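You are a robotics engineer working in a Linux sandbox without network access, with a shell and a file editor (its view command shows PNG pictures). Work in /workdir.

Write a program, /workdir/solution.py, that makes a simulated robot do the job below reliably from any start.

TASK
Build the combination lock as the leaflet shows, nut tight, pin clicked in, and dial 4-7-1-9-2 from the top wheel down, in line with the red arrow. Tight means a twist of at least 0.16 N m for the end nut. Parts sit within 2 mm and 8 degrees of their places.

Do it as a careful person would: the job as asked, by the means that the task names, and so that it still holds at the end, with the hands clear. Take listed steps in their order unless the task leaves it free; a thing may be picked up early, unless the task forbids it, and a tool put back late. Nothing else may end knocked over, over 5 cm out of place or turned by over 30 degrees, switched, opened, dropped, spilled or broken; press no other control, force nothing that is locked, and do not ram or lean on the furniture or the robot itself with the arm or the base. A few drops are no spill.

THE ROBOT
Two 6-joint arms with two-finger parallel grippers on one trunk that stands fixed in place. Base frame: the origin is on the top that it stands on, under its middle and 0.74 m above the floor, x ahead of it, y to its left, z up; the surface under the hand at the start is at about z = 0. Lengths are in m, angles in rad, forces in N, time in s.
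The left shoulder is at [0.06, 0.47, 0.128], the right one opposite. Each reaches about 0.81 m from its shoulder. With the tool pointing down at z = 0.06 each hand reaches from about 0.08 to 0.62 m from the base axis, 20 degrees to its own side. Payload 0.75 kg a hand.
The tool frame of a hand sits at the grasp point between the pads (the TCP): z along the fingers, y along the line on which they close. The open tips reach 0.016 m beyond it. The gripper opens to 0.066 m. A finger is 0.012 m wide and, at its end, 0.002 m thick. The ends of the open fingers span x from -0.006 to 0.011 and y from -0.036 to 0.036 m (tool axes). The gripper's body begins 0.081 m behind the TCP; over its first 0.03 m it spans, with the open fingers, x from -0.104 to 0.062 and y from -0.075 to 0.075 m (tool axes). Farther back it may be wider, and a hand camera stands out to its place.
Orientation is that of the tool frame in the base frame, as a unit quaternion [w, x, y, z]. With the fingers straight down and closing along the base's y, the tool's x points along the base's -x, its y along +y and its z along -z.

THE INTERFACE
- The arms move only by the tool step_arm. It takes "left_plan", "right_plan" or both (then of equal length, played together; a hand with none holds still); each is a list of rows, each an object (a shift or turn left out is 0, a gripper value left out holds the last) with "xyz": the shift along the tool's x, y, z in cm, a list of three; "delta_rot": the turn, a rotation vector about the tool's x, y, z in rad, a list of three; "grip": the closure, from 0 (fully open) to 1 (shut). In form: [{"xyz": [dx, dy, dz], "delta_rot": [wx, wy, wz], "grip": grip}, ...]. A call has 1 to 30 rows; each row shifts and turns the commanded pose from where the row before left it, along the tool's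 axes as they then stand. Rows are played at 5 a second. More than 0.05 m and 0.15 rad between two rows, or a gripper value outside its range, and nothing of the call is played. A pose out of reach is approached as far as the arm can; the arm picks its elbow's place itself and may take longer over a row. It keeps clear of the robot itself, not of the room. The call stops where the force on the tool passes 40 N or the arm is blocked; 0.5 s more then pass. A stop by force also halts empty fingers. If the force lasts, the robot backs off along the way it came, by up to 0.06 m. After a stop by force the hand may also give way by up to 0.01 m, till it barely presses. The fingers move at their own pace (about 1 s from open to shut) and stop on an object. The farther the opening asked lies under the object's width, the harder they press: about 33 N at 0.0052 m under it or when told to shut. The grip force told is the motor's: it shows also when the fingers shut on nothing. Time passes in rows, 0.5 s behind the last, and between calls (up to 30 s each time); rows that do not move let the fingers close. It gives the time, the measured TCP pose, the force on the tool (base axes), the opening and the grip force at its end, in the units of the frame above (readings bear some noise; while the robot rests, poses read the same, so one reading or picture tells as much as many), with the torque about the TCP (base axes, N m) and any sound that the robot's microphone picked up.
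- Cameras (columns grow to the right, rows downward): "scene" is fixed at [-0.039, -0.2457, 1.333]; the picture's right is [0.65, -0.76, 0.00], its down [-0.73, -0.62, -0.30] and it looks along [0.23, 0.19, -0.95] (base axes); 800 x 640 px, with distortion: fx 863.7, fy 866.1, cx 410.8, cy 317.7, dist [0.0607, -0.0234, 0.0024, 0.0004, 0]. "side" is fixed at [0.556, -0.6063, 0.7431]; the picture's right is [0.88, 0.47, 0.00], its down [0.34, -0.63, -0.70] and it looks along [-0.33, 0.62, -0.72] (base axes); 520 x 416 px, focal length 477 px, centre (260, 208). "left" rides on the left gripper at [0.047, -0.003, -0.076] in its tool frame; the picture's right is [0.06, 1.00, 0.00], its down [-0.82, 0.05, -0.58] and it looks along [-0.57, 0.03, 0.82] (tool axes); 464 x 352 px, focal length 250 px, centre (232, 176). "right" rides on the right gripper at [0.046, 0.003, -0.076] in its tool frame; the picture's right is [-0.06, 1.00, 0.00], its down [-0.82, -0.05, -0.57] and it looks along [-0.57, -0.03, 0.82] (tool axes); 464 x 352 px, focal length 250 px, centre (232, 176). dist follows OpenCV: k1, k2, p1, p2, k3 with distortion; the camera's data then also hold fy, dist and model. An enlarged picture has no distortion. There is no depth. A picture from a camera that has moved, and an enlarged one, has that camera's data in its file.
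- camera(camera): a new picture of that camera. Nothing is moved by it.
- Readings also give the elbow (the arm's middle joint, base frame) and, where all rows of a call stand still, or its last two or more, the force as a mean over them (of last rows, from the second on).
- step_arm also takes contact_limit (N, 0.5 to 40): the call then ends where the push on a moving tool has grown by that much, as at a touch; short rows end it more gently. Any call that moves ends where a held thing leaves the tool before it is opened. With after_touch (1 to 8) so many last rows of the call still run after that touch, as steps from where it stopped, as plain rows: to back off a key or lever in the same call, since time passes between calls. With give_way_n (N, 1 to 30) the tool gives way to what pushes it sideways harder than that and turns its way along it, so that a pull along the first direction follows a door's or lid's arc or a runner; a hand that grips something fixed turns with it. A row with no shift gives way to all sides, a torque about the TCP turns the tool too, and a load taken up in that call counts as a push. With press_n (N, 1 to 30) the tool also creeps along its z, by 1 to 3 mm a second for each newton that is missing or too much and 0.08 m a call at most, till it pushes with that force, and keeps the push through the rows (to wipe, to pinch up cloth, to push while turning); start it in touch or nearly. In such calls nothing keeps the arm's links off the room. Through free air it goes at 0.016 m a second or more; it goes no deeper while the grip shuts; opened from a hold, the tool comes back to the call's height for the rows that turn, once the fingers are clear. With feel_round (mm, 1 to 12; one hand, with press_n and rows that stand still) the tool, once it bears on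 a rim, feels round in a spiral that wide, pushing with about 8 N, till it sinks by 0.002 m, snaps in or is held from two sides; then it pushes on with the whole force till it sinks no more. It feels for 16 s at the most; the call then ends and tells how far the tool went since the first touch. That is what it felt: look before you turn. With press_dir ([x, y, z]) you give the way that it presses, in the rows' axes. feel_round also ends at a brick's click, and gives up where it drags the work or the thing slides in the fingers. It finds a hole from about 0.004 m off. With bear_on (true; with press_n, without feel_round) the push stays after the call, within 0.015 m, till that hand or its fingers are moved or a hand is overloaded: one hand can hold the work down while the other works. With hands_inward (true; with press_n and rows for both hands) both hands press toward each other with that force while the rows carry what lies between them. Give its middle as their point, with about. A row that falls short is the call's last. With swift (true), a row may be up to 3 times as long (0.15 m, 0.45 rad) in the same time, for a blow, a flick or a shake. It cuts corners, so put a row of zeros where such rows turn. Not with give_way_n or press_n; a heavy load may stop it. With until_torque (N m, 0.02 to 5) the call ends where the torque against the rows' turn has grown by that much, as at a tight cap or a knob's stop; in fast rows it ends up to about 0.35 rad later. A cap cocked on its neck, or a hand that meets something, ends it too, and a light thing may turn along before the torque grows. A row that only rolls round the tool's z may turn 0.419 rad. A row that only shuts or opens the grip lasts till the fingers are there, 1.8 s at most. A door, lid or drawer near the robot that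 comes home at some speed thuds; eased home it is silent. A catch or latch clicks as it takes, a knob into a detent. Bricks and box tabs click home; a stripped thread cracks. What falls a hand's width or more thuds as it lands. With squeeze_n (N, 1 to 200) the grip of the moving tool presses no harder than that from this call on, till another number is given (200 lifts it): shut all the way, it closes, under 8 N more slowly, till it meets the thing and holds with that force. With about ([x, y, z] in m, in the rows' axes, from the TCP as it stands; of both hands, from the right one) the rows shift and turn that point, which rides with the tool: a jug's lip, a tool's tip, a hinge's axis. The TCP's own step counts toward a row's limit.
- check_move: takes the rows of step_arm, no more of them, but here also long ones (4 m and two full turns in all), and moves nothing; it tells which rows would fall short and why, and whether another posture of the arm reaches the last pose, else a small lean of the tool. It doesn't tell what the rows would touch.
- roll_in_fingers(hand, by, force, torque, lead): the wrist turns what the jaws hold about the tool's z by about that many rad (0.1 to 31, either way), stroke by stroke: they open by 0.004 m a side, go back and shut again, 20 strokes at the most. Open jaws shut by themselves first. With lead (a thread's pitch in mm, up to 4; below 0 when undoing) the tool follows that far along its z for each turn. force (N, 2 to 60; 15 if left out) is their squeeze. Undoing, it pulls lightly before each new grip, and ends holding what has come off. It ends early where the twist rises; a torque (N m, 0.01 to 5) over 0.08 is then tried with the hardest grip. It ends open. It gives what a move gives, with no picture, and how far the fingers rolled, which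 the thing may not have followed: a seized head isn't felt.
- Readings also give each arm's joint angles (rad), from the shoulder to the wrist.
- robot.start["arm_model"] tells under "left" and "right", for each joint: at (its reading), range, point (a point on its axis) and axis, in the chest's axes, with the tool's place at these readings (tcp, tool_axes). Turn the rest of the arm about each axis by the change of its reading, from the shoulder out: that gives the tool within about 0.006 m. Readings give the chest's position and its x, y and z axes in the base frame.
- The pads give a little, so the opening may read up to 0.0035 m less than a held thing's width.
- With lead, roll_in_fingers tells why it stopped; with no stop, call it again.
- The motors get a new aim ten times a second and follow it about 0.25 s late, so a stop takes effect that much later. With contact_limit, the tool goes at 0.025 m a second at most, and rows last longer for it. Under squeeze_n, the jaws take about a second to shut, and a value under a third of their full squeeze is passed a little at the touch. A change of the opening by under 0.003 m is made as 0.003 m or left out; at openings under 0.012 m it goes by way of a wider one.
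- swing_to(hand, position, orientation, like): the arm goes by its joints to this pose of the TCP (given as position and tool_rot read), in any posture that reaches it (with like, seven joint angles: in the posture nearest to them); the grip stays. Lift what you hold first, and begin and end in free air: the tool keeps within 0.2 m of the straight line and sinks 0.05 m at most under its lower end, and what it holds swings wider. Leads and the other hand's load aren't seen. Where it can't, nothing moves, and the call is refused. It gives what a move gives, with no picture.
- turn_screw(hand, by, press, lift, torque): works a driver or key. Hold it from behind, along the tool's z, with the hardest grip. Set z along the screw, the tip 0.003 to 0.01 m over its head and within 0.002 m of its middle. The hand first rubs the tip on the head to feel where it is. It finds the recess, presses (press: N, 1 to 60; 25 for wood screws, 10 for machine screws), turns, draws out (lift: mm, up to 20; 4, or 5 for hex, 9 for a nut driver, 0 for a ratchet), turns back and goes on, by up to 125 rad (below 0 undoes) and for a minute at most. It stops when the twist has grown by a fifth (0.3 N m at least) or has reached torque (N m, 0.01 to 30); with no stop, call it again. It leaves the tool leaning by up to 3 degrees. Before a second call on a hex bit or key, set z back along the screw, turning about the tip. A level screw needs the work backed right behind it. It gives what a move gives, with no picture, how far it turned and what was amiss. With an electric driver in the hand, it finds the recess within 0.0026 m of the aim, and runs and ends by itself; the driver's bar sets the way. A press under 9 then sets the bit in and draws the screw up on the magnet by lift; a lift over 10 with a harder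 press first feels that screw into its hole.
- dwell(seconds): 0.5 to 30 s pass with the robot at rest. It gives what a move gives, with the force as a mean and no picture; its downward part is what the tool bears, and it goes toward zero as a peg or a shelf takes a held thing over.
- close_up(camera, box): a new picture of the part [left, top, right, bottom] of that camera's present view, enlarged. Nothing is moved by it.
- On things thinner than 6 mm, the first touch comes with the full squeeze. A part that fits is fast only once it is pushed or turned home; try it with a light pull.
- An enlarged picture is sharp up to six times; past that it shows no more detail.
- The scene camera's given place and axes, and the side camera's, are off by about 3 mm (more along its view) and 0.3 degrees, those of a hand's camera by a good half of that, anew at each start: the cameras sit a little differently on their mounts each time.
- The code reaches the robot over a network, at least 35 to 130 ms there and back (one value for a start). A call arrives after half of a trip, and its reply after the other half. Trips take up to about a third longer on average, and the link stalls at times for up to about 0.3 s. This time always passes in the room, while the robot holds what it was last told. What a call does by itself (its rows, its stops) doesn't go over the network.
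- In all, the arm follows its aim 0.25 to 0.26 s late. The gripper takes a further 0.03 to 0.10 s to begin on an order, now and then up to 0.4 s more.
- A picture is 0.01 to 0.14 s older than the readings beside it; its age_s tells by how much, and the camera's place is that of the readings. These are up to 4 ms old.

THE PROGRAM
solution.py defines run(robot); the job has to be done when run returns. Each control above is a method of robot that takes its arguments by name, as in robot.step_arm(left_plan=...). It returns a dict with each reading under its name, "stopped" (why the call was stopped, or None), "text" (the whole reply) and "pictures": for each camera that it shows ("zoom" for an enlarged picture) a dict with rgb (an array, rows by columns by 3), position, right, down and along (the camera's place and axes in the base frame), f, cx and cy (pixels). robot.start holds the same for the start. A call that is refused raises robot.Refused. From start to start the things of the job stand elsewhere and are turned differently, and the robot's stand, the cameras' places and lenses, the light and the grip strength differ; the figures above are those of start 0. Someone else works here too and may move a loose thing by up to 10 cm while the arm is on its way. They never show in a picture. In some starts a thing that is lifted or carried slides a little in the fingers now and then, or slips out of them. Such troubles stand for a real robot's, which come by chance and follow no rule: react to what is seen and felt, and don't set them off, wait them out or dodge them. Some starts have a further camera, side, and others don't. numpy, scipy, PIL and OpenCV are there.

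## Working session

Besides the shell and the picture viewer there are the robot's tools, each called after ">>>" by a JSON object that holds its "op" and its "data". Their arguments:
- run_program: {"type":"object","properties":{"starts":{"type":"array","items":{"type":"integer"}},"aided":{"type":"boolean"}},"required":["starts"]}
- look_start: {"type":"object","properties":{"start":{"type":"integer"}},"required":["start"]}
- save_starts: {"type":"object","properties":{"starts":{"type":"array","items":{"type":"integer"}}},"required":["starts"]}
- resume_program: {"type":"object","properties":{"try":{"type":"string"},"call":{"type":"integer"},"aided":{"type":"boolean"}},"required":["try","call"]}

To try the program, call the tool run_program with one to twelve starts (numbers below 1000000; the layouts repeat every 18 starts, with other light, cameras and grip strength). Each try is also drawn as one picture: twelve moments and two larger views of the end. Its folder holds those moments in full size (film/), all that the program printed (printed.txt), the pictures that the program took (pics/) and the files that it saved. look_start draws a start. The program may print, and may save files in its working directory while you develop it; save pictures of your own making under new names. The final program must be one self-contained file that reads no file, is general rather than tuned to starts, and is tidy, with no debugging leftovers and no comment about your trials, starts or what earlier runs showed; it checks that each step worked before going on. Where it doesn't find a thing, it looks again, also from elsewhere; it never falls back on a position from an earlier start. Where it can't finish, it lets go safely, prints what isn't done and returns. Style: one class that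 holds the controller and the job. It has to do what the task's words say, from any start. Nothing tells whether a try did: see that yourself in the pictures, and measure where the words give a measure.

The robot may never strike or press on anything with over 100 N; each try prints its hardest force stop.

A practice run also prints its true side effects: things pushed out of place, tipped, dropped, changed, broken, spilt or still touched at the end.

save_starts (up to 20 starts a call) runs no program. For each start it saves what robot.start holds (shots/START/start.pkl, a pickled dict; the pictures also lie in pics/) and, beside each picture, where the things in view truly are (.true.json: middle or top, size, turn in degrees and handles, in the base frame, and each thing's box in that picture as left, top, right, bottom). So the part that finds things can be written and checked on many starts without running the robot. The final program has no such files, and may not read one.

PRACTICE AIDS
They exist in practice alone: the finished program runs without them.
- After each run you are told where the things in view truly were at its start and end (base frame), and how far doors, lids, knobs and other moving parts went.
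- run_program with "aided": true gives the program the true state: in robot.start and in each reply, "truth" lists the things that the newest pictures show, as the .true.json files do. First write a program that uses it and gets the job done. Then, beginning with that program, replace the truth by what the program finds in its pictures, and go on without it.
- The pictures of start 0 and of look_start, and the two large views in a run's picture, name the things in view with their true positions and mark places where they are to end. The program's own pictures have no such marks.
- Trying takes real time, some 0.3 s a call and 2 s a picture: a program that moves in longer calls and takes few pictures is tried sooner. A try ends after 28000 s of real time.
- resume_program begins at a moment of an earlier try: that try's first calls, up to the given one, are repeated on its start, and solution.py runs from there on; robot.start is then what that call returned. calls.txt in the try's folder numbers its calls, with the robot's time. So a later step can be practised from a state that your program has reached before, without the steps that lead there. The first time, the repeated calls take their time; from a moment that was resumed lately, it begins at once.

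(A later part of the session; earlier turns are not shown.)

```bash
cd /workdir && cat src/20_things.py
```

```text
# ---------------------------------------------------------------- the things (sizes in mm)

FIRST_SEAT, STACK_PITCH, PIN_REST = 42.0, 11.0, 6.0
FLATS_TOP, THREAD_TOP, SPINDLE_TOP, THREAD_PITCH = 100.0, 111.0, 115.0, 1.5
STACK = ["hub", "wheel"] * 5 + ["collar", "nut", "pin"]
SEATS = [FIRST_SEAT + STACK_PITCH * (k // 2) + 2 * (k % 2) for k in range(11)] + [105.0, 67.5]
KEYED = {"hub": np.pi, "wheel": 2 * np.pi}  # parts whose turn matters, and after what turn they are alike again
ARROW = [(-20.4, -5.2, 26.1), (-20.4, 0, 40.6), (-20.4, 5.2, 26.1)]


def ring_shape(outer, top, foot, bore, bore_top):
    curves = np.vstack([circle(outer, top), circle(foot, 0.4),
                        circle(bore, bore_top, 36), circle(bore, 0.4, 36)])
    return lambda eye: (curves, [tube(bore + 0.2, outer - 0.2, 0.3, top - 0.3)])


def hub_shape(eye):
    def body(x, y, z):
        solid = tube(0, 10.6, 0.6, 10.6)(x, y, z) | tube(0, 14.6, 0.6, 1.3)(x, y, z)
        return solid & ((abs(x) > 6.6) | (x * x + y * y > 8.6 ** 2))
    return np.vstack([circle(15, 1.4), circle(10.8, 3.0, 20), circle(10.8, 10.8, 40),
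                      double_d(8.28, 6.29, 10.9, 12), double_d(8.28, 6.29, 0.55, 12)]), [body]


def pin_shape(eye):
    curves = [circle(6, 75, 24), circle(9, 69.5, 32), circle(9, 48.3, 32),
              flanks(eye, 9, 49, 69, 10), flanks(eye, 3.3, 4, 46, 14)]
    return np.vstack(curves), [tube(0, 8.7, 48.3, 69.5), tube(0, 6, 69, 74.8)]


def threaded(shape, height):
    """A ring's shape where the spindle, with the ring at height on it, hides some of it."""
    spindle = [tube(0, 5.9, -height, SPINDLE_TOP - height), tube(0, 8, -height, 98 - height)]
    return lambda eye: (shape(eye)[0], shape(eye)[1] + spindle)


def plate_outline(eye, half_x=34, half_y=52, top=10.6, rounding=3.2):
    """The outline of a plate with rounded edges."""
    edges = []
    for normal, half, along, length in ((X_AXIS, half_x, Y_AXIS, half_y), (Y_AXIS, half_y, X_AXIS, half_x)):
        for out in (normal, -normal):
            near = eye @ out / MM > half
            core = out * (half - rounding) + Z_AXIS * (rounding - 1.2 if near else top - rounding)
            ray = eye / MM - core
            rim = core + rounding * unit(out * ray[2] - Z_AXIS * (ray @ out))
            edges.append(line(rim - along * (length - 4), rim + along * (length - 4), 16))
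    return np.vstack(edges)


def lock_shape(count):
    """The lock on its plate with the first count parts on it; the arrow faces -x."""
    wheels_top = FIRST_SEAT + STACK_PITCH * min(count // 2, 5) + 8 * (count > 10)
    stack_top = max(wheels_top, FIRST_SEAT + STACK_PITCH * min((count + 1) // 2, 5))

    def shape(eye):
        curves = [plate_outline(eye), rectangle(22.4, 22.4, 22.6), flanks(eye, 17, 26, wheels_top, 8)]
        curves += [line(ARROW[k - 1], ARROW[k], 6) for k in range(3)]
        solids = [block(22.1, 22.1, 0, 22.5), tube(0, 16.5, 0, wheels_top - 0.5), tube(0, 10.5, 0, stack_top),
                  lambda x, y, z: tube(0, 7.7, 0, 97.6)(x, y, z) & (abs(x) < 5.8), tube(0, 5.5, 0, 112.6)]
        if count == 0:
            curves += [circle(16.75, 42, 32), double_d(8, 6.08, 42, 6)]
        if count < 9:
            curves += [flanks(eye, 8, stack_top + 4, 95, 12), double_d(8, 6.08, 97.75, 6)]
        if count < 12:
            curves += [flanks(eye, 5.82, 106, 112, 4), circle(5.83, 112.8, 24), circle(3.6, 113.8, 24)]
        else:
            solids += [tube(0, 14.5, 0, 114.5), tube(0, 8.7, 0, 142 if count > 12 else 0)]
        return np.vstack(curves), solids
    return shape


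# width: where the fingers take it; tips: height of the fingertips over its underside;
# opening: for the grasp; leans: of the hand that mounts it
RING_LEANS = (0.0, -0.17, -0.35)
PARTS = {
    "hub": Record(shape=hub_shape, radius=15, height=11, width=21.6, tips=2.6, opening=28, leans=RING_LEANS),
    "wheel": Record(shape=ring_shape(17, 7.7, 17.08, 11.25, 7.35), radius=17, height=8.5, width=34, tips=1.2,
                    opening=46, leans=RING_LEANS),
    "collar": Record(shape=ring_shape(17, 7.65, 17, 8.26, 7.33), radius=17, height=8, width=34, tips=1.2,
                     opening=46, leans=RING_LEANS),
    "nut": Record(shape=ring_shape(14.5, 10, 14.8, 5.97, 10), radius=15, height=10, width=30, tips=2.0,
                  opening=42, leans=(0.0,)),
    "pin": Record(shape=pin_shape, radius=9, height=75, width=18, tips=56, opening=34,
                  leans=RING_LEANS + (-0.55, -0.75))}


# ---------------------------------------------------------------- the hand (tool axes, mm)

FULL_OPENING, TIP, PAD_X = 66.0, 15.5, 2.0
FINGERTIPS = pose([0, 0, TIP * MM])
DOWN = np.diag([-1.0, 1.0, -1.0])
FINGER_SECTIONS = [(-5, 9, 2, 16), (-8, 12, 6, 6), (-14, 15, 12, -14), (-22, 21, 20, -41), (-31, 31, 28, -60)]
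HAND_BOXES = [(-35, 32, -76, 76, -102, -78), (32, 63, -12, 12, -102, -74), (-113, -35, -26, 26, -141, -100),
              (-35, 35, -35, 35, -230, -102)]


def fingers_shape(gap):
    curves = []
    for side in (1, -1):
        def at(x, out, z):
            return x, side * (gap / 2 + out), z
        curves += [line(at(7.2, 0, 15.4), at(-2.8, 0, 15.4), 8), line(at(-3.8, 0, 15.4), at(-14.7, 3.4, -25.6), 16),
                   line(at(8.2, 0.5, 15.4), at(15.4, 11.9, -15.6), 16)]
    return lambda eye: (np.vstack(curves), [])


def finger_corners(gap, side):
    return MM * np.array([(x, side * (gap / 2 + y), z) for x0, x1, thickness, z in FINGER_SECTIONS
                          for x in (x0, x1) for y in (0, thickness)])


def hand_boxes(gap):
    """The hand as boxes: rows of middle and half size (m)."""
    boxes, ends = list(HAND_BOXES), [section[3] for section in FINGER_SECTIONS[:-1]] + [-78]
    for (x0, x1, thickness, _), near, far in zip(FINGER_SECTIONS[1:], ends, ends[1:]):
        boxes += [(x0, x1, gap / 2, gap / 2 + thickness, far, near),
                  (x0, x1, -gap / 2 - thickness, -gap / 2, far, near)]
    bounds = MM * np.array(boxes, float).reshape(-1, 3, 2)
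    return bounds.mean(2), (bounds[..., 1] - bounds[..., 0]) / 2


def clearance(tool, boxes, balls):
    """Least distance between the hand's boxes and balls (rows of middle and radius)."""
    local = carry(invert(tool), balls[:, :3])
    beyond = np.maximum(abs(local[:, None] - boxes[0]) - boxes[1], 0)
    return np.min(np.linalg.norm(beyond, axis=2) - balls[:, 3:])


def hide(view, points, margin=4):
    """Marks the picture within the hull of points as not to be used."""
    hull = cv2.convexHull(np.clip(project(view, points), -2e4, 2e4).astype(np.int32))
    cv2.fillConvexPoly(view.free, hull, 0)
    cv2.polylines(view.free, [hull], True, 0, 2 * margin)


def tool_pose(point, yaw, lean, pad_x=PAD_X):
    """The tool with the middle between its fingertips at point; it leans about its y axis."""
    axes = turn([0, 0, yaw]) @ DOWN @ turn([0, lean, 0])
    return pose(point - axes @ np.array([pad_x, 0, TIP]) * MM, axes)


# ---------------------------------------------------------------- the arm
# Its errors: six joint offsets, three sags, a shift of its base, and a nudge of its camera.

ERROR_SPREAD = np.array([0.04] * 6 + [0.02] * 3 + [0.009, 0.009, 0.004] + [0.002] * 3 + [0.004] * 3)


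def make_chain(model, chest):
    used = [k for k, (low, high) in enumerate(model["range"]) if high > low]
    points = np.array(model["point"])[used] + chest
    tool = pose(np.array(model["tcp"]) + chest, Rotation.from_matrix(np.array(model["tool_axes"]).T).as_matrix())
    return Record(used=used, home=np.array(model["at"])[used], limits=np.array(model["range"])[used],
                  points=points, axes=unit(np.array(model["axis"])[used]), tool=tool, shoulder=points[1],
                  wrist=carry(invert(tool), points[4]),
                  reach=np.linalg.norm(points[2] - points[1]) + np.linalg.norm(points[4] - points[2]))


def forward(chain, joints, errors=None):
    """The tool's pose and its Jacobian; with errors, where the tool truly is at these readings."""
    axes, shift = np.eye(3), np.zeros(3)
    if errors is not None:
        levers = forward(chain, joints)[1][2] * [0, 1, 1, 0, 1, 0]
        joints = joints + errors[:6] + levers * np.r_[0, errors[6:8], 0, errors[8], 0]
        shift = errors[9:12]
    points, directions = np.zeros((6, 3)), np.zeros((6, 3))
    for k in range(6):
        points[k], directions[k] = axes @ chain.points[k] + shift, axes @ chain.axes[k]
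        axes = axes @ turn(chain.axes[k] * (joints[k] - chain.home[k]))
        shift = points[k] - axes @ chain.points[k]
    frame = pose(shift, axes) @ chain.tool
    return frame, np.vstack([np.cross(directions, frame[:3, 3] - points).T, directions.T])


def inverse(chain, goal, joints, errors=None):
    """Joint readings near the given ones that put the tool at goal, or None."""
    joints = np.array(joints, float)
    for _ in range(40):
        frame, jacobian = forward(chain, joints, errors)
        miss = offset(goal, frame)
        if abs(miss).max() < 1e-5:
            return joints
        step = np.linalg.solve(jacobian.T @ jacobian + 1e-6 * np.eye(6), jacobian.T @ miss)
        joints += step * min(1, 0.4 / abs(step).max())
    return None


def bearing(chain, point):
    return np.arctan2(point[1] - chain.shoulder[1], point[0] - chain.shoulder[0])


def stretch(chain, tool):
    """How much of its full length the arm needs for this pose."""
    return np.linalg.norm(carry(tool, chain.wrist) - chain.shoulder) / chain.reach


def posture(chain, goal, errors=None):
    """The joints for goal with the elbow up and the wrist unflipped, or None."""
    swing = wrap(bearing(chain, carry(goal, chain.wrist)) - bearing(chain, chain.points[4]))
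    seed = np.r_[chain.home[0] + swing * chain.axes[0, 2], 0, 1.3, 0, 1.7, 0]
    local = invert(forward(chain, seed)[0]) @ goal
    seed[5] += yaw_of(local) * np.sign(chain.axes[5] @ chain.tool[:3, 2])
    joints = inverse(chain, goal, seed, errors)
    if joints is None:
        return None
    joints[5] = wrap(joints[5])
    inside = np.all(joints > chain.limits[:, 0] + 0.12) and np.all(joints < chain.limits[:, 1] - 0.12)
    return joints if inside and abs(joints[3]) < 1.3 else None


def plan_rows(start, frames):
    rows = []
    for before, frame in zip([start] + frames, frames):
        local = invert(before) @ frame
        rows.append({"xyz": (100 * local[:3, 3]).tolist(), "delta_rot": turn_vector(local[:3, :3]).tolist()})
    return rows


def straight(start, step, pace):
    """Poses from start along a nudge, at most pace (m) apart."""
    count = int(max(1, np.ceil(np.linalg.norm(step[:3]) / pace), np.ceil(np.linalg.norm(step[3:]) / 0.12)))
    return [nudge(start, step * (k + 1) / count) for k in range(count)]


def lift(frame, height):
    return nudge(frame, np.r_[0, 0, height, 0, 0, 0])
```

```bash
cd /workdir && cat src/30_survey.py src/35_digits.py
```

```text
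# ---------------------------------------------------------------- finding things on the table

TABLE = np.array([[-0.16, -0.62], [0.72, 0.62]])
FLAT_FIT = np.array([0.01, 0.01, 0.5 * MM, 0.01, 0.01, 0.2])
SEATED = 3.0
LEAFLET_DISC = np.array([30, -135, 42]) * MM


def leaflet_shape(eye):
    """The leaflet on its easel, from the middle of its foot."""
    corners = [(0, -210, 1), (0, 210, 1), (193, 210, 265), (193, -210, 265)]
    return np.vstack([line(corners[k - 1], corners[k], 30 if k else 15) for k in range(4)]), []


def stand_shape(eye):
    """The pin's stand; of its sides, the edges that face away are hidden."""
    posts = [line((x, y, 2), (x, y, 32), 4) for x in (-28, 28) for y in (-30, 30)]
    return np.vstack([rectangle(28, 30, 33.5), rectangle(28, 30, 0.5)] + posts), [block(27.7, 29.7, 0, 33.2)]


def crop(view, point, extent):
    """The part of a view within extent of a point."""
    half = extent / np.linalg.norm(point - view.frame[:3, 3]) * view.focal[0]
    low = np.clip(project(view, point) - half, 0, view.size - 16).astype(int)
    high = np.clip(project(view, point) + half, low + 16, view.size).astype(int)
    cut = (slice(low[1], high[1]), slice(low[0], high[0]))
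    return Record(**{**vars(view), "rgb": view.rgb[cut], "tone": view.tone[cut], "free": view.free[cut],
                     "centre": view.centre - low, "size": high - low})


def from_above(view, height, cell):
    """The view laid on a level plane: its points, their colours, and which of them are seen."""
    rays = np.c_[(view.size * [[0, 0], [1, 0], [0, 1], [1, 1]] - view.centre) / view.focal, np.ones(4)]
    rays = rays @ view.frame[:3, :3].T
    corners = view.frame[:2, 3] + rays[:, :2] * (height - view.frame[2, 3]) / np.minimum(rays[:, 2:], -0.05)
    low = np.clip(corners.min(0), TABLE[0], TABLE[1] - 0.02)
    high = np.clip(corners.max(0), low + 0.02, TABLE[1])
    grid = np.stack(np.meshgrid(np.arange(low[0], high[0], cell), np.arange(low[1], high[1], cell), height), -1)[:, :, 0]
    pixels = project(view, grid)
    return Record(grid=grid, tone=sample(view.tone, pixels), free=in_sight(view, pixels).astype(np.uint8))


def table_colour(view):
    plan = from_above(view, 0.0, 0.01)
    middle = (plan.free > 0) & (abs(plan.grid[..., 0] - 0.22) < 0.2) & (abs(plan.grid[..., 1]) < 0.38)
    return np.median(plan.tone[middle] if middle.sum() > 50 else view.tone.reshape(-1, 3), 0)


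def tint(view, tone):
    """Red, green and blue as shares of the table's."""
    return np.moveaxis((tone / view.table) ** 2, -1, 0)


def tint_at(view, frame, curves):
    return tint(view, np.median(sample(view.tone, project(view, carry(frame, curves[:, :3]))[None]), (0, 1)))


def is_red(red, green, blue):
    return (red > 1.8 * green) & (red > 0.25)


def is_green(red, green, blue):
    return (green > 1.18 * red) & (blue < 1.35 * green) & (green > 0.3)


def has_colour(kind, red, green, blue):
    grey = (blue > 0.85 * red) & (blue < 2 * red)
    return {"hub": grey & (green > 0.58), "wheel": grey & (green < 0.7), "nut": grey & (green > 0.3),
            "collar": blue > 2.1 * red, "pin": red > 1.4 * green}[kind]


def roundness(plan):
    """How much each cell, of one millimetre, looks like the middle of a ring."""
    field, angles = edge_field(plan, 1), np.arange(24) * np.pi / 12
    return np.max([np.mean([np.roll(field[k % 12], (-round(radius * np.sin(a)), -round(radius * np.cos(a))), (0, 1))
                            for k, a in enumerate(angles)], 0) for radius in (17, 15, 11)], 0)


def likely_spots(views, height, size, least, colour=None):
    """Places with a patch of that colour and size (mm), or else a ring, each with the view that shows it best."""
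    found, spots = [], []
    for view in views:
        plan = from_above(view, height, MM)
        if colour is None:
            score = roundness(plan)
        else:
            score = cv2.GaussianBlur((colour(*tint(view, plan.tone)) * plan.free).astype(np.float32), (0, 0), size / 3)
        peaks = (score > least) & (score == cv2.dilate(score, np.ones((size, size))))
        found += list(zip(score[peaks], plan.grid[peaks]))
    for _, spot in sorted(found, key=lambda item: -item[0]):
        if all(np.linalg.norm(spot - other) > size / 2 * MM for other in spots):
            spots.append(spot)
    return [(min(views, key=lambda view: abs(project(view, spot) / view.size - 0.5).max()), spot) for spot in spots]


def fit_flat(view, shape, foot, yaws, extent, reach):
    """Fits a thing that stands level near foot."""
    near = crop(view, foot + [0, 0, extent / 4], extent)
    start, _ = search_shape(near, shape, [upright(foot, yaw) for yaw in yaws], reach, 1)
    ray = start[:3, 3] - view.frame[:3, 3]
    start = upright(view.frame[:3, 3] + ray * (foot[2] - view.frame[2, 3]) / ray[2], yaw_of(start))
    fit = fit_shape([near], shape, start, FLAT_FIT, widths=(4, 3, 2, 2))
    fit.frame = upright(np.r_[fit.frame[:2, 3], foot[2]], yaw_of(fit.frame))
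    return fit


def best_fit(fits, least):
    return max((fit for fit in fits if fit.support > least), key=lambda fit: fit.support, default=Record(frame=None)).frame


def find_lock(views):
    fits = [fit_flat(view, lock_shape(0), spot * [1, 1, 0], np.linspace(-1.5, 1.5, 31), 0.14, 0.055)
            for view, spot in likely_spots(views, 0.01, 80, 0.08, is_green)[:3]]
    return best_fit(fits, 0.5)


def find_leaflet(whole, views):
    fits = [fit_shape([whole], leaflet_shape, upright(spot, yaw) @ pose(-LEAFLET_DISC), FLAT_FIT, widths=(8, 6, 4, 3, 2))
            for _, spot in likely_spots(views, LEAFLET_DISC[2], 20, 0.3, is_red)[:3] for yaw in np.linspace(-0.5, 0.5, 17)]
    frame = best_fit(fits, 0.42)
    return None if frame is None else upright(np.r_[frame[:2, 3], 0], yaw_of(frame))


def find_stand(views):
    """The stand, found by the pin's head over it."""
    fits = [fit_flat(view, stand_shape, spot * [1, 1, 0], np.arange(24) * np.pi / 24, 0.07, 0.012)
            for view, spot in likely_spots(views, 0.07, 20, 0.15, is_red)[:4]]
    return best_fit(fits, 0.5)


def find_rings(views, wanted, clear):
    """The rings on the table, as many of each kind as wanted lists, at places that are clear."""
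    found = []
    for view, spot in likely_spots(views, 8 * MM, 25, 0.2):
        foot = spot * [1, 1, 0]
        around = tint_at(view, pose(foot), circle(27, 0))
        if not clear(foot) or not 0.45 < around[1] < 1.8 or abs(np.log(around[2] / around[0])) > 0.17:
            continue
        fits = []
        for kind, radius in (("hub", 12.8), ("wheel", 14), ("collar", 12.5), ("nut", 10)):
            yaws = np.arange(12) * np.pi / 12 if kind == "hub" else [0]
            fit = fit_flat(view, PARTS[kind].shape, foot, yaws, 0.04, 0.009)
            if has_colour(kind, *tint_at(view, fit.frame, circle(radius, 1.5 if kind == "hub" else 8))):
                fits.append(Record(kind=kind, frame=fit.frame, support=fit.support, surveyed=True))
        found += sorted(fits, key=lambda fit: fit.support)[-1:]
    parts = []
    for part in sorted(found, key=lambda part: -part.support):
        if (part.support > 0.6 and sum(other.kind == part.kind for other in parts) < wanted.count(part.kind)
                and all(np.linalg.norm(part.frame[:3, 3] - other.frame[:3, 3]) > 0.022 for other in parts)):
            parts.append(part)
    return parts


def find_mounted(view, lock, count):
    """The height (mm) at which the next part sits or hangs on the spindle, or None."""
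    kind, seat, fits = STACK[count], SEATS[count], []
    around = project(view, carry(lock, circle(72, 0)[:, :3]))
    seen = in_sight(view, around)
    view.table = np.median(sample(view.tone, around[None])[0][seen | ~seen.any()], 0)
    face = {"hub": circle(13.3, 1.5), "wheel": circle(14, 8), "collar": circle(13, 8), "nut": circle(11, 10),
            "pin": circle(3, 75)}[kind]
    for height in np.arange(seat, SPINDLE_TOP + 1, 4):
        shape = PARTS[kind].shape if kind == "pin" else threaded(PARTS[kind].shape, height)
        play = 0.7 * MM if height == seat else 2 * MM
        fit = fit_shape([view], shape, lock @ upright([0, 0, height * MM]), [play, play, 2 * MM, 0.02, 0.02, 0.3],
                        widths=(5, 4, 3, 2, 2))
        shown = unhidden(face, shape(Z_AXIS)[1], carry(invert(fit.frame), view.frame[:3, 3]))
        colours = tint(view, sample(view.tone, project(view, carry(fit.frame, face[:, :3]))[None])[0])
        fit.frame = invert(lock) @ fit.frame
        fit.support *= np.sum(has_colour(kind, *colours) & shown) > 0.7 * shown.sum()
        fit.support += 0.1 * (abs(fit.frame[2, 3] / MM - seat) < SEATED)
        fits.append(fit)
    frame = best_fit(fits, 0.6)
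    return None if frame is None else frame[2, 3] / MM


# ---------------------------------------------------------------- reading the wheels
# A wheel's x axis points at its 0.

CODE = (2, 9, 1, 7, 4)  # from the lowest wheel up
DIGIT_ANGLE, DIGIT_ROW = 36, 0.25
DIALLED = np.radians(180 - DIGIT_ANGLE * np.array(CODE))
# A wheel runs freely on its hub round every twelfth of a turn and binds in between.
FREE_RUNNING = DIALLED - wrap(DIALLED, np.pi / 6)
STACK_PLAY = np.array([1 * MM, 1 * MM, 0.5 * MM, 0.015, 0.015, 0.008])


def stack_shape(eye):
    """The finished stack with its arrow; it has some play in its socket."""
    curves = [flanks(eye, 17, 44, 104, 24), circle(16.8, 104.7, 40), circle(17, 97.2, 40), circle(14.5, 115, 40),
              flanks(eye, 9, 117, 136, 8)] + [line(ARROW[k - 1], ARROW[k], 6) for k in range(3)]
    return np.vstack(curves), [tube(0, 16.5, 0, 104.4), tube(0, 14.2, 0, 114.7), tube(0, 8.7, 0, 137)]


def digit_band():
    """A wheel's face unrolled counterclockwise from the middle of its 0, a degree to a column."""
    band = np.zeros((34, 360), np.float32)
    for digit in range(10):
        glyph = cv2.putText(np.zeros((160, 160), np.uint8), str(digit), (20, 135), cv2.FONT_HERSHEY_SIMPLEX, 5, 255, 23)
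        x, y, width, height = cv2.boundingRect(glyph)
        glyph = cv2.resize(glyph[y:y + height, x:x + width], (15, 26), interpolation=cv2.INTER_AREA) / 255
        if digit == 1:
            glyph = np.pad(cv2.resize(glyph, (9, 26)), ((0, 0), (1, 5)))
            glyph[-4:, 1:] = 1
        band[4:30, np.arange(-7, 8) + DIGIT_ANGLE * digit] = glyph
    return band


def wheel_scores(view, frame):
    """How well the face of a wheel at frame fits each turn, in degrees, about that frame's axis."""
    eye, slack = carry(invert(frame), view.frame[:3, 3]) / MM, 12
    degrees = int(np.degrees(np.arctan2(eye[1], eye[0]))) + np.arange(-60, 61)
    heights = 4.25 - (np.arange(34 + 2 * slack) - 16.5 - slack) * DIGIT_ROW
    out = np.c_[np.cos(np.radians(degrees)), np.sin(np.radians(degrees)), np.zeros(len(degrees))]
    pixels = project(view, carry(frame, (17 * out + heights[:, None, None] * Z_AXIS) * MM))
    facing = np.sum(unit(eye[:2] - 17 * out[:, :2]) * out[:, :2], 1)
    weight = (in_sight(view, pixels) * np.clip(2 * facing - 0.4, 0, 1)).astype(np.float32)

    def detail(strip):
        return cv2.GaussianBlur(strip, (0, 0), 1.0) - cv2.GaussianBlur(strip, (0, 0), 9, sigmaY=0.5)
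    seen, band = detail(sample(view.tone, pixels).mean(2)), detail(np.tile(digit_band(), 3))[3:-3, 360:840]
    scores = []
    for shift in range(2 * slack + 1):
        part, share = (layer[shift + 3:shift + 31] for layer in (seen, weight))
        power = cv2.matchTemplate(band * band, share, cv2.TM_CCORR) * np.sum(share * part * part)
        match = cv2.matchTemplate(band, share * part, cv2.TM_CCORR) / np.sqrt(np.maximum(power, 1e-3))
        scores.append(match[0] * min(share.mean() / 0.15, 1))
    return np.max(scores, 0)[(degrees[0] - np.arange(360)) % 360]


def best_turn(scores):
    """The turn that the scores of some views speak for, or None where they leave doubt."""
    total = np.sum(scores, 0)
    best = np.argmax(total)
    rival = total[abs(wrap(np.arange(360) - best, 360)) > 18].max()
    return wrap(np.radians(best)) if total[best] - rival > 0.1 and total[best] > 0.55 * len(scores) else None


def turned_to_digits(view, frame, known):
    """A wheel's frame, turned as its digits show; a turn that is known already counts for something."""
    degrees = wrap(np.arange(360), 360)
    scores = wheel_scores(view, frame) + 0.06 * known * (abs(degrees) < 15)
    return frame @ upright([0, 0, 0], np.radians(degrees[scores.argmax()]) * (scores.max() > 0.6))
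```

```bash
cd /workdir && sed -n 1,400p src/40_class.py
```

```text
# ---------------------------------------------------------------- the controller and the job

TRAVEL_HEIGHT = 0.19
DEAD_BAND = np.array([5, 12, 5, 2.5, 1.3, 7]) * 1e-3
LEAST_STEP = np.array([5, 12, 5, 0, 0, 8]) * 1e-3
AWKWARD = 1.6
PECKS = [(0, 0, 0), (0, 0, 0), (0.9, 0, 0.03), (-0.9, 0, -0.03), (0, 1.2, 0.05), (0, -1.2, -0.05), (0, 0, 0),
         (1.6, 0.8, -0.02), (-1.6, -0.8, 0.02), (0, 0, 0.08), (0, 0, -0.08)]
LOOSE_FIT = np.array([0.01, 0.01, 0.01, 0.08, 0.08, 0.2])
VIEW_NOISE = np.array([0.2 * MM] * 3 + [0.003] * 3)
WIDE, ENTRY_TIPS, NUT_TIPS = 50.0, 128.0, (106.3, 110.8)
TIGHT, ROLL_LAG = 0.22, 0.012
DIAL_AIM, DIAL_LIMIT = np.radians(3.2), np.radians(5.5)


class LockBuilder:
    def __init__(self, robot):
        self.robot = robot
        self.arms = [self.make_arm(name) for name in ("left", "right")]
        self.lock = self.leaflet = self.stand = None
        self.loose, self.count = [], 0

    def make_arm(self, name):
        start = self.robot.start
        arm = Record(name=name, chain=make_chain(start["arm_model"][name], start["chest position"]),
                     errors=np.zeros(len(ERROR_SPREAD)), sag=np.zeros(6), sightings=[], held=None, tried=[],
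                     lock=None, knows_lock=False, parked=None, heard="", lens=make_view(start["pictures"][name]))
        self.note(arm, start)
        arm.aim, arm.mount = arm.read, invert(arm.read) @ arm.lens.frame
        return arm

    # ------------------------------------------------------------ moving an arm

    def note(self, arm, reply):
        w, x, y, z = reply[arm.name + "_tool_rot"]
        arm.read = pose(reply[arm.name + "_position"], Rotation.from_quat([x, y, z, w]).as_matrix())
        arm.joints = np.array(reply[arm.name + "_joint angles"])[arm.chain.used]
        arm.gap = reply[arm.name + "_finger_gap"] / MM
        arm.force = np.array(reply[arm.name + "_contact_force"])
        arm.torque = -np.dot(reply[arm.name + "_wrist_torque"], arm.read[:3, 2])
        arm.heard += str(reply.get("heard") or "")

    def tool(self, arm, read=None):
        """Where the tool, or a frame that rides with it, truly is."""
        correction = forward(arm.chain, arm.joints, arm.errors)[0] @ invert(forward(arm.chain, arm.joints)[0])
        return correction @ (arm.read if read is None else read)

    def play(self, arm, frames, opening=None, **options):
        """Commands the tool through frames; tells whether it went without a stop."""
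        arm.parked = None
        for first in range(0, len(frames), 30):
            rows = plan_rows(arm.aim, frames[first:first + 30])
            if opening is not None:
                rows[0]["grip"] = float(np.clip(1 - opening / FULL_OPENING, 0, 1))
            reply = self.robot.step_arm(**{arm.name + "_plan": rows}, **options)
            self.note(arm, reply)
            arm.aim = frames[first + len(rows) - 1]
            if reply["stopped"] or any("out of reach" in key for key in reply):
                arm.aim, arm.sag = arm.read, np.zeros(6)
                return False
        return True

    def grip(self, arm, opening):
        self.play(arm, [arm.aim], opening)

    def holds(self, arm):
        return arm.held is not None and abs(arm.gap - PARTS[arm.held.kind].width) < 4.5

    def roll(self, arm, angle, step=0.4, **options):
        """Rolls the tool about its own axis, clockwise as seen from behind; tells whether it went without a stop."""
        count, sag = int(abs(angle) / step) + 1, arm.sag
        free = self.play(arm, [arm.aim @ upright([0, 0, 0], angle * (k + 1) / count) for k in range(count)], **options)
        arm.sag = sag
        return free

    def drive(self, arm, path, opening=None, **options):
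        """Leads the joints along path; their aims run ahead by what weight and friction take."""
        start, way, aims = arm.joints, np.zeros(6), []
        for before, joints in zip([start] + path, path):
            way = np.where(abs(joints - before) > 2e-4, np.sign(joints - before), way)
            aims.append(joints + arm.sag + way * DEAD_BAND)
        if not self.play(arm, [forward(arm.chain, aim)[0] for aim in aims], opening, **options):
            return False
        lead = aims[-1] - arm.joints
        moved = (abs(arm.joints - start) > 0.0015) & (way != 0)
        sag = np.where(moved, lead - way * DEAD_BAND, np.clip(arm.sag, lead - DEAD_BAND, lead + DEAD_BAND))
        arm.sag = np.clip(arm.sag + (0.5 if len(path) < 6 else 0.8) * (sag - arm.sag), -0.06, 0.06)
        return True

    def steer(self, arm, goal, pace=0.015, **options):
        """One straight move to goal; stiff joints that would barely move rest, and the wrist makes up for them."""
        here, residue = self.tool(arm), invert(forward(arm.chain, arm.joints)[0]) @ arm.read
        path = [arm.joints]
        for frame in straight(here, offset(goal, here), pace):
            path.append(inverse(arm.chain, frame @ invert(residue), path[-1], arm.errors))
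            if path[-1] is None:
                return False
        change = path[-1] - arm.joints
        tool, jacobian = forward(arm.chain, path[-1], arm.errors)
        climbing = abs(goal[2, 3] - here[2, 3]) > 1.5 * MM
        resting = (abs(change) < LEAST_STEP) & ~(climbing & (abs(jacobian[2] * change) > 0.9 * MM))
        point = (FINGERTIPS if arm.held is None else arm.held.frame)[:3, 3]
        jacobian[:3] += np.cross(jacobian[3:].T, tool[:3, :3] @ point).T
        jacobian *= np.array([1, 1, 0.3, 0.02, 0.02, 0.05])[:, None]
        instead = -change * resting
        instead[~resting] = np.linalg.lstsq(jacobian[:, ~resting], -jacobian @ instead, rcond=None)[0]
        return self.drive(arm, [joints + instead * k / (len(path) - 1) for k, joints in enumerate(path)][1:], **options)

    def settle(self, arm, goal, within=0.6 * MM, tries=6):
        """Brings the tool sideways onto goal, at the height that it has."""
        for _ in range(tries):
            miss = self.miss(arm, goal)
            if np.linalg.norm(miss[:2]) < within and abs(miss[3:]).max() < 0.025:
                return True
            self.steer(arm, lift(goal, -miss[2]))
        return False

    def miss(self, arm, goal):
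        """What lies between the tool and goal, at the held part or else at the fingertips."""
        point = pose((FINGERTIPS if arm.held is None else arm.held.frame)[:3, 3])
        return offset(goal @ point, self.tool(arm) @ point)

    def lower(self, arm, goal, stride=0.012):
        """Goes down to goal until it is there or is held up; gives the height left."""
        height, lag, sag = -self.miss(arm, goal)[2], 0.0, arm.sag
        while height > 1.6 * MM and lag < 4.5 * MM and (arm.held is None or self.holds(arm)):
            step = min(stride, height)
            if not self.steer(arm, lift(goal, height - step), pace=stride / 2):
                break
            before, height = height, -self.miss(arm, goal)[2]
            if before - height > 0.5 * step:
                lag, sag = 0.0, arm.sag
            else:
                lag += step - (before - height)
        arm.sag = sag
        return -self.miss(arm, goal)[2]

    def rise(self, arm, height):
        """Goes straight up by at least height, as far as the arm reaches."""
        start = self.tool(arm)
        for _ in range(3 if height else 0):
            extra = height + 3 * MM
            while extra > 4 * MM and stretch(arm.chain, lift(start, extra)) > 0.985:
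                extra -= 3 * MM
            self.steer(arm, lift(start, extra), pace=0.012)
            if self.tool(arm)[2, 3] > start[2, 3] + min(height, extra - 3 * MM) - 2 * MM:
                break

    # ------------------------------------------------------------ keeping clear

    def lock_top(self):
        """How high (mm) the lock stands, or may stand while the pin is not known to be elsewhere."""
        about = self.loose + [arm.held for arm in self.arms if arm.held is not None]
        if self.count == len(STACK):
            return SEATS[-1] + PARTS["pin"].height
        return SPINDLE_TOP + 50 * (STACK[self.count] == "pin" and all(part.kind != "pin" for part in about))

    def obstacles(self, arm, but=None):
        """What a hand must keep clear of, as balls; whatever is behind the leaflet is a huge one."""
        top, wide = self.lock_top(), SEATS[min(self.count, 11)] + (8 if self.count > 11 else 0)
        groups = [(np.eye(4), [(x, y, z, 25) for x in (-20, 20) for y in (-20, 20) for z in (10, 40)]
                   + [(0, 0, z, 20) for z in range(60, 420, 20)])]
        if arm.lock is not None:
            groups.append((arm.lock, [(0, 0, z, 18 if z < wide else 9) for z in np.arange(top - 7, 20, -6)]
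                           + [(x, y, 10, 13) for x in (-12, 12) for y in (-12, 12)]
                           + [(x, y, 4, 9) for x in (-27, -9, 9, 27) for y in (-45, -27, -9, 9, 27, 45)]))
        if self.leaflet is not None:
            groups.append((self.leaflet, [(193 * s, y, 265 * s, 8) for s in np.linspace(0, 1, 17)
                                          for y in np.linspace(-210, 210, 22)]))
            groups.append((upright(carry(self.leaflet, [0.185, 0, 0]), yaw_of(self.lock)), [(5e4, 0, 0, 5e4)]))
        if self.stand is not None:
            groups.append((self.stand, [(x, y, 18, 17) for x in (-17, 0, 17) for y in (-17, 0, 17)]))
        for part in self.loose:
            if part is not but:
                ring = [(12 * np.cos(a), 12 * np.sin(a), 4, 6) for a in np.arange(8) * np.pi / 4]
                groups.append((part.frame, [(0, 0, z, 10) for z in (45, 55, 67)] if part.kind == "pin" else ring))
        return np.vstack([np.c_[carry(frame, MM * np.array(balls)[:, :3]), MM * np.array(balls)[:, 3]]
                          for frame, balls in groups])

    def outline_boxes(self, arm):
        middles, halves = hand_boxes(arm.gap)
        if arm.held is None:
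            return middles, halves
        part = PARTS[arm.held.kind]
        return (np.vstack([middles, carry(arm.held.frame, [0, 0, part.height / 2 * MM])]),
                np.vstack([halves, MM * np.array([part.radius, part.radius, part.height / 2])]))

    def raised(self, arm, tool, radius, aside):
        """The joints for a high, upright pose toward tool, but turned outward by aside and within radius."""
        direction = bearing(arm.chain, tool[:3, 3]) + aside * np.sign(arm.chain.shoulder[1])
        radius = min(np.linalg.norm(tool[:2, 3] - arm.chain.shoulder[:2]), radius)
        spot = np.r_[arm.chain.shoulder[:2] + radius * np.array([np.cos(direction), np.sin(direction)]), TRAVEL_HEIGHT]
        for share in (1.0, 0.8):
            yaw = direction + share * wrap(np.arctan2(-tool[0, 1], tool[1, 1]) - direction)
            joints = posture(arm.chain, tool_pose(spot, yaw, 0), arm.errors)
            if joints is not None:
                return joints
        return None

    def route(self, arm, stations):
        """Joint readings, one for each row, through stations."""
        path = [arm.joints]
        for station in stations:
            start = path[-1]
            sweep = np.linalg.norm(forward(arm.chain, (start + station) / 2)[1][:3] @ (station - start))
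            turning = np.linalg.norm(forward(arm.chain, (start + station) / 2)[1][3:] @ (station - start))
            count = int(np.ceil(max(sweep / 0.03, turning / 0.1, abs(station - start).max() / 0.13, 1)))
            path += [start + (station - start) * (k + 1) / count for k in range(count)]
        return path[1:]

    def allowed(self, arm, frames):
        every = -(-len(frames) // 28)
        rows = plan_rows(arm.aim, frames[-2::-every][::-1] + frames[-1:])
        return "every row is in reach" in self.robot.check_move(**{arm.name + "_plan": rows})["text"]

    def ways(self, arm, goal):
        """Paths to goal: those with ample room, the shortest first, and then the tight ones."""
        end, here = posture(arm.chain, goal, arm.errors), self.tool(arm)
        if end is None:
            return
        boxes, balls = self.outline_boxes(arm), self.obstacles(arm)
        wanted = min(0.02, clearance(here, boxes, balls) - 2 * MM, clearance(goal, boxes, balls) - 2 * MM)
        floor = min(here[2, 3], goal[2, 3]) - 5 * MM
        over = [posture(arm.chain, lift(frame, 0.04), arm.errors) if stretch(arm.chain, lift(frame, 0.04)) < 0.975
                else None for frame in (here, goal)]
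        detours = ([over[0], self.raised(arm, here, radius, aside), self.raised(arm, goal, radius, aside), over[1]]
                   for aside in (0, 0.1, 0.2) for radius in (0.48, 0.38, 0.28, 0.53))
        tight = []
        for way in itertools.chain([[], over], detours):
            path = self.route(arm, [station for station in way if station is not None] + [end])
            tools = [forward(arm.chain, joints, arm.errors)[0] for joints in path]
            room = min(clearance(tool, boxes, balls) for tool in tools)
            lack = max(wanted - room, floor - min(tool[2, 3] for tool in tools))
            if lack <= 0:
                yield path
            elif room > min(wanted, 0):
                tight.append((lack, path))
        yield from (path for _, path in sorted(tight, key=lambda option: option[0]))

    def travel(self, arm, goal, opening=None, descent=0.0):
        """Goes to goal by a clear way, if it may descend from there; tells whether it did."""
        for path in itertools.islice(self.ways(arm, goal), 5):
            frames = [forward(arm.chain, joints)[0] for joints in path]
            if self.allowed(arm, frames + [lift(frames[-1], -descent)] * (descent > 0)):
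                return self.drive(arm, [(arm.joints + path[0]) / 2] + path + path[-1:], opening)
        return False

    def park(self, arm, swing=0.45):
        """Folds the arm back beside its shoulder, turned outward by swing."""
        if arm.parked == swing:
            return
        self.back_out(arm)
        directions = [swing * np.sign(arm.chain.shoulder[1])]
        if self.leaflet is None:
            directions.insert(0, bearing(arm.chain, arm.read[:3, 3]))
        for direction in directions:
            spot = arm.chain.shoulder[:2] + 0.2 * np.array([np.cos(direction), np.sin(direction)])
            if not self.travel(arm, tool_pose(np.r_[spot, 0.23], direction, 0)):
                raise RuntimeError("the %s arm finds no free way back" % arm.name)
        arm.parked = swing

    def make_room(self, arm):
        for other in self.arms:
            if other is not arm and other.parked is None:
                self.park(other)

    # ------------------------------------------------------------ hand cameras and what they teach about the arm

    def look(self, arm, target, extent):
        """A hand's picture of what lies within extent of target; the fingers are masked."""
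        arm.lens.frame = self.tool(arm, arm.read @ arm.mount) @ nudge(np.eye(4), arm.errors[12:])
        depth = carry(invert(arm.lens.frame), target)[2]
        half = arm.lens.size / 2 * np.clip(extent / depth * arm.lens.focal[1] / (arm.lens.size[1] / 2), 0.25, 1)
        middle = np.clip(project(arm.lens, target), half, arm.lens.size - half)
        box = np.r_[middle - half, middle + half].round().tolist()
        view = make_view(self.robot.close_up(camera=arm.name, box=box)["pictures"]["zoom"])
        arm.read = view.frame @ invert(arm.mount)
        view.joints, view.mount = arm.joints, invert(forward(arm.chain, arm.joints)[0]) @ view.frame
        self.place_view(arm, view)
        for side in (1, -1):
            hide(view, carry(view.tool, finger_corners(arm.gap, side)))
        return view

    def place_view(self, arm, view):
        camera = forward(arm.chain, view.joints, arm.errors)[0] @ view.mount
        view.frame, view.tool = camera @ nudge(np.eye(4), arm.errors[12:]), camera @ invert(arm.mount)

    def learn(self, arm, view, fit, truth, spread):
        """Takes in that the thing of fit is at truth ("lock", "tool" or a pose) and refits the arm's errors."""
        local = invert(view.frame) @ fit.frame
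        noise = fit.covariance + np.diag(VIEW_NOISE ** 2 + np.square(spread))
        arm.sightings.append(Record(joints=view.joints, mount=view.mount, local=local, truth=truth,
                                    weight=np.linalg.inv(noise)))
        prior = np.r_[ERROR_SPREAD, 0.002, 0.002, 0.03] ** -2
        for sweep in range(3):
            drift = np.zeros(3) if arm.lock is None else offset(arm.lock, self.lock)[[0, 1, 5]]
            information, pull = np.diag(prior), -prior * np.r_[arm.errors, drift]
            for sighting in arm.sightings:
                miss, rows = self.explain(arm, sighting)
                fresh = sweep == 0 and sighting is arm.sightings[-1] and len(arm.sightings) < 8
                trust = 1 if fresh else 1 / (1 + miss @ sighting.weight @ miss / 30)
                information += trust * rows.T @ sighting.weight @ rows
                pull += trust * rows.T @ sighting.weight @ miss
            step = np.linalg.solve(information, pull)
            arm.errors = arm.errors + step[:-3]
            if arm.lock is not None:
                arm.lock = nudge(arm.lock, np.r_[step[-3:-1], 0, 0, 0, step[-1]])
        self.place_view(arm, view)
        return view.frame @ local

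    def explain(self, arm, sighting):
        """How far a sighting is from the truth, and how that changes with the errors and the lock's place."""
        tool, jacobian = forward(arm.chain, sighting.joints, arm.errors)
        camera = tool @ sighting.mount @ nudge(np.eye(4), arm.errors[12:])
        seen, axes = camera @ sighting.local, camera[:3, :3]
        rows = np.zeros((6, len(arm.errors) + 3))
        rows[:3, 12:15], rows[3:, 15:18] = axes, axes
        rows[:3, 15:18] = np.cross(axes.T, seen[:3, 3] - camera[:3, 3]).T
        if isinstance(sighting.truth, str) and sighting.truth == "tool":
            return offset(tool @ sighting.mount @ invert(arm.mount), seen), rows
        rows[:, :6] = jacobian
        rows[:3, :6] += np.cross(jacobian[3:].T, seen[:3, 3] - tool[:3, 3]).T
        rows[:, 6:9] = rows[:, [1, 2, 4]] * jacobian[2, [1, 2, 4]]
        rows[:3, 9:12] = np.eye(3)
        if isinstance(sighting.truth, str):
            rows[[0, 1, 5], [18, 19, 20]] = -1
            return offset(arm.lock, seen), rows
        return offset(sighting.truth, seen), rows

    def sight_fingers(self, arm):
        view = self.look(arm, carry(self.tool(arm), [0, 0, 0]), 0.06)
        view.free[:] = 1
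        shape = fingers_shape(arm.gap)
        start, _ = search_shape(view, shape, [view.tool], 0.005, 1)
        fit = fit_shape([view], shape, start, [0.003] * 3 + [0.004] * 3, view.tool)
        if fit.support > 0.5:
            self.learn(arm, view, fit, "tool", [0.3 * MM] * 3 + [0.01] * 3)

    def hide_held(self, arm, view):
        if arm.held is not None:
            part = PARTS[arm.held.kind]
            for radius, z0, z1 in ((9, 48, 75), (3.5, 0, 48)) if arm.held.kind == "pin" else ((part.radius, 0, part.height),):
                rims = np.vstack([circle(radius, z0, 16), circle(radius, z1, 16)])
                hide(view, carry(view.tool @ arm.held.frame, rims[:, :3]))

    def sight_lock(self, arm, view, reach=0.0, more=0):
        """Finds the lock in a hand's view; gives its pose as that view shows it, or None."""
        shape, start = lock_shape(self.count + more), arm.lock
        if reach:
            guesses = [nudge(start, np.r_[0, 0, z, 0, 0, yaw]) for z in np.linspace(-reach, reach, 7) / 2
                       for yaw in np.linspace(-3 * reach, 3 * reach, 7)]
            start, _ = search_shape(view, shape, guesses, reach, 3)
        fit = fit_shape([view], shape, start, LOOSE_FIT, widths=(10, 8, 6, 5, 4, 3, 2, 2) if reach else (6, 4, 3, 2, 2))
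        if fit.support < 0.55 or fit.count < 30:
            return None
        seen = self.learn(arm, view, fit, "lock", np.zeros(6))
        return fit_shape([view], shape, seen, [0.6 * MM] * 3 + [0.004] * 3, arm.lock, (3, 2, 2)).frame

    def visit_lock(self, arm, yaw, lean, back, height):
        """Brings the hand over the lock, leaning it farther where the arm is too short."""
        self.back_out(arm)
        facing = bearing(arm.chain, arm.lock[:3, 3])
        for more in (0, 0.15, 0.3, 0.45, 0.6):
            heading = facing + yaw * np.sign(facing) * (1 - more)
            spot = arm.lock[:3, 3] + [-back * np.cos(heading), -back * np.sin(heading), height]
            goal = tool_pose(spot, heading, lean - more)
            if stretch(arm.chain, goal) < 0.97:
                return self.travel(arm, goal)
        return False

    def learn_lock(self, arm):
        """Looks at the lock from several sides, which tells the arm's errors."""
        seen, extra = 0, (self.lock_top() - SPINDLE_TOP) * MM
        for yaw, lean, back, height in ((0, -0.25, 0.03, 0.17), (-0.9, -0.1, 0.015, 0.145), (0.6, -0.2, 0.015, 0.145),
                                        (0, -0.7, 0.04, 0.13), (-0.4, 0, 0.0, 0.135), (0.3, -0.4, 0.05, 0.15)):
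            if seen < 5 and self.visit_lock(arm, yaw, lean, back, height + extra):
                view = self.look(arm, carry(arm.lock, [0, 0, 0.05]), 0.09 if seen else 0.13)
                seen += self.sight_lock(arm, view, 0.012 if seen else 0.04) is not None
        arm.knows_lock = seen > 1

    def take_over(self, arm):
        """Clears the way for arm to work at the lock; tells whether it knows its way there."""
        self.make_room(arm)
        if not arm.knows_lock:
            self.learn_lock(arm)
        return arm.knows_lock

    def stretch_at_lock(self, arm):
        return stretch(arm.chain, self.straddle_pose(arm, ENTRY_TIPS))

    def arm_for_lock(self):
        arm = min(self.arms, key=self.stretch_at_lock)
        if not (self.take_over(arm) or self.take_over(arm)):
            raise RuntimeError("the %s hand's camera does not find the lock" % arm.name)
        return arm

    def sight_mounted(self, arm):
        """The height (mm) of the next part on the spindle, or None; unless it is at its seat, seen from three sides."""
```

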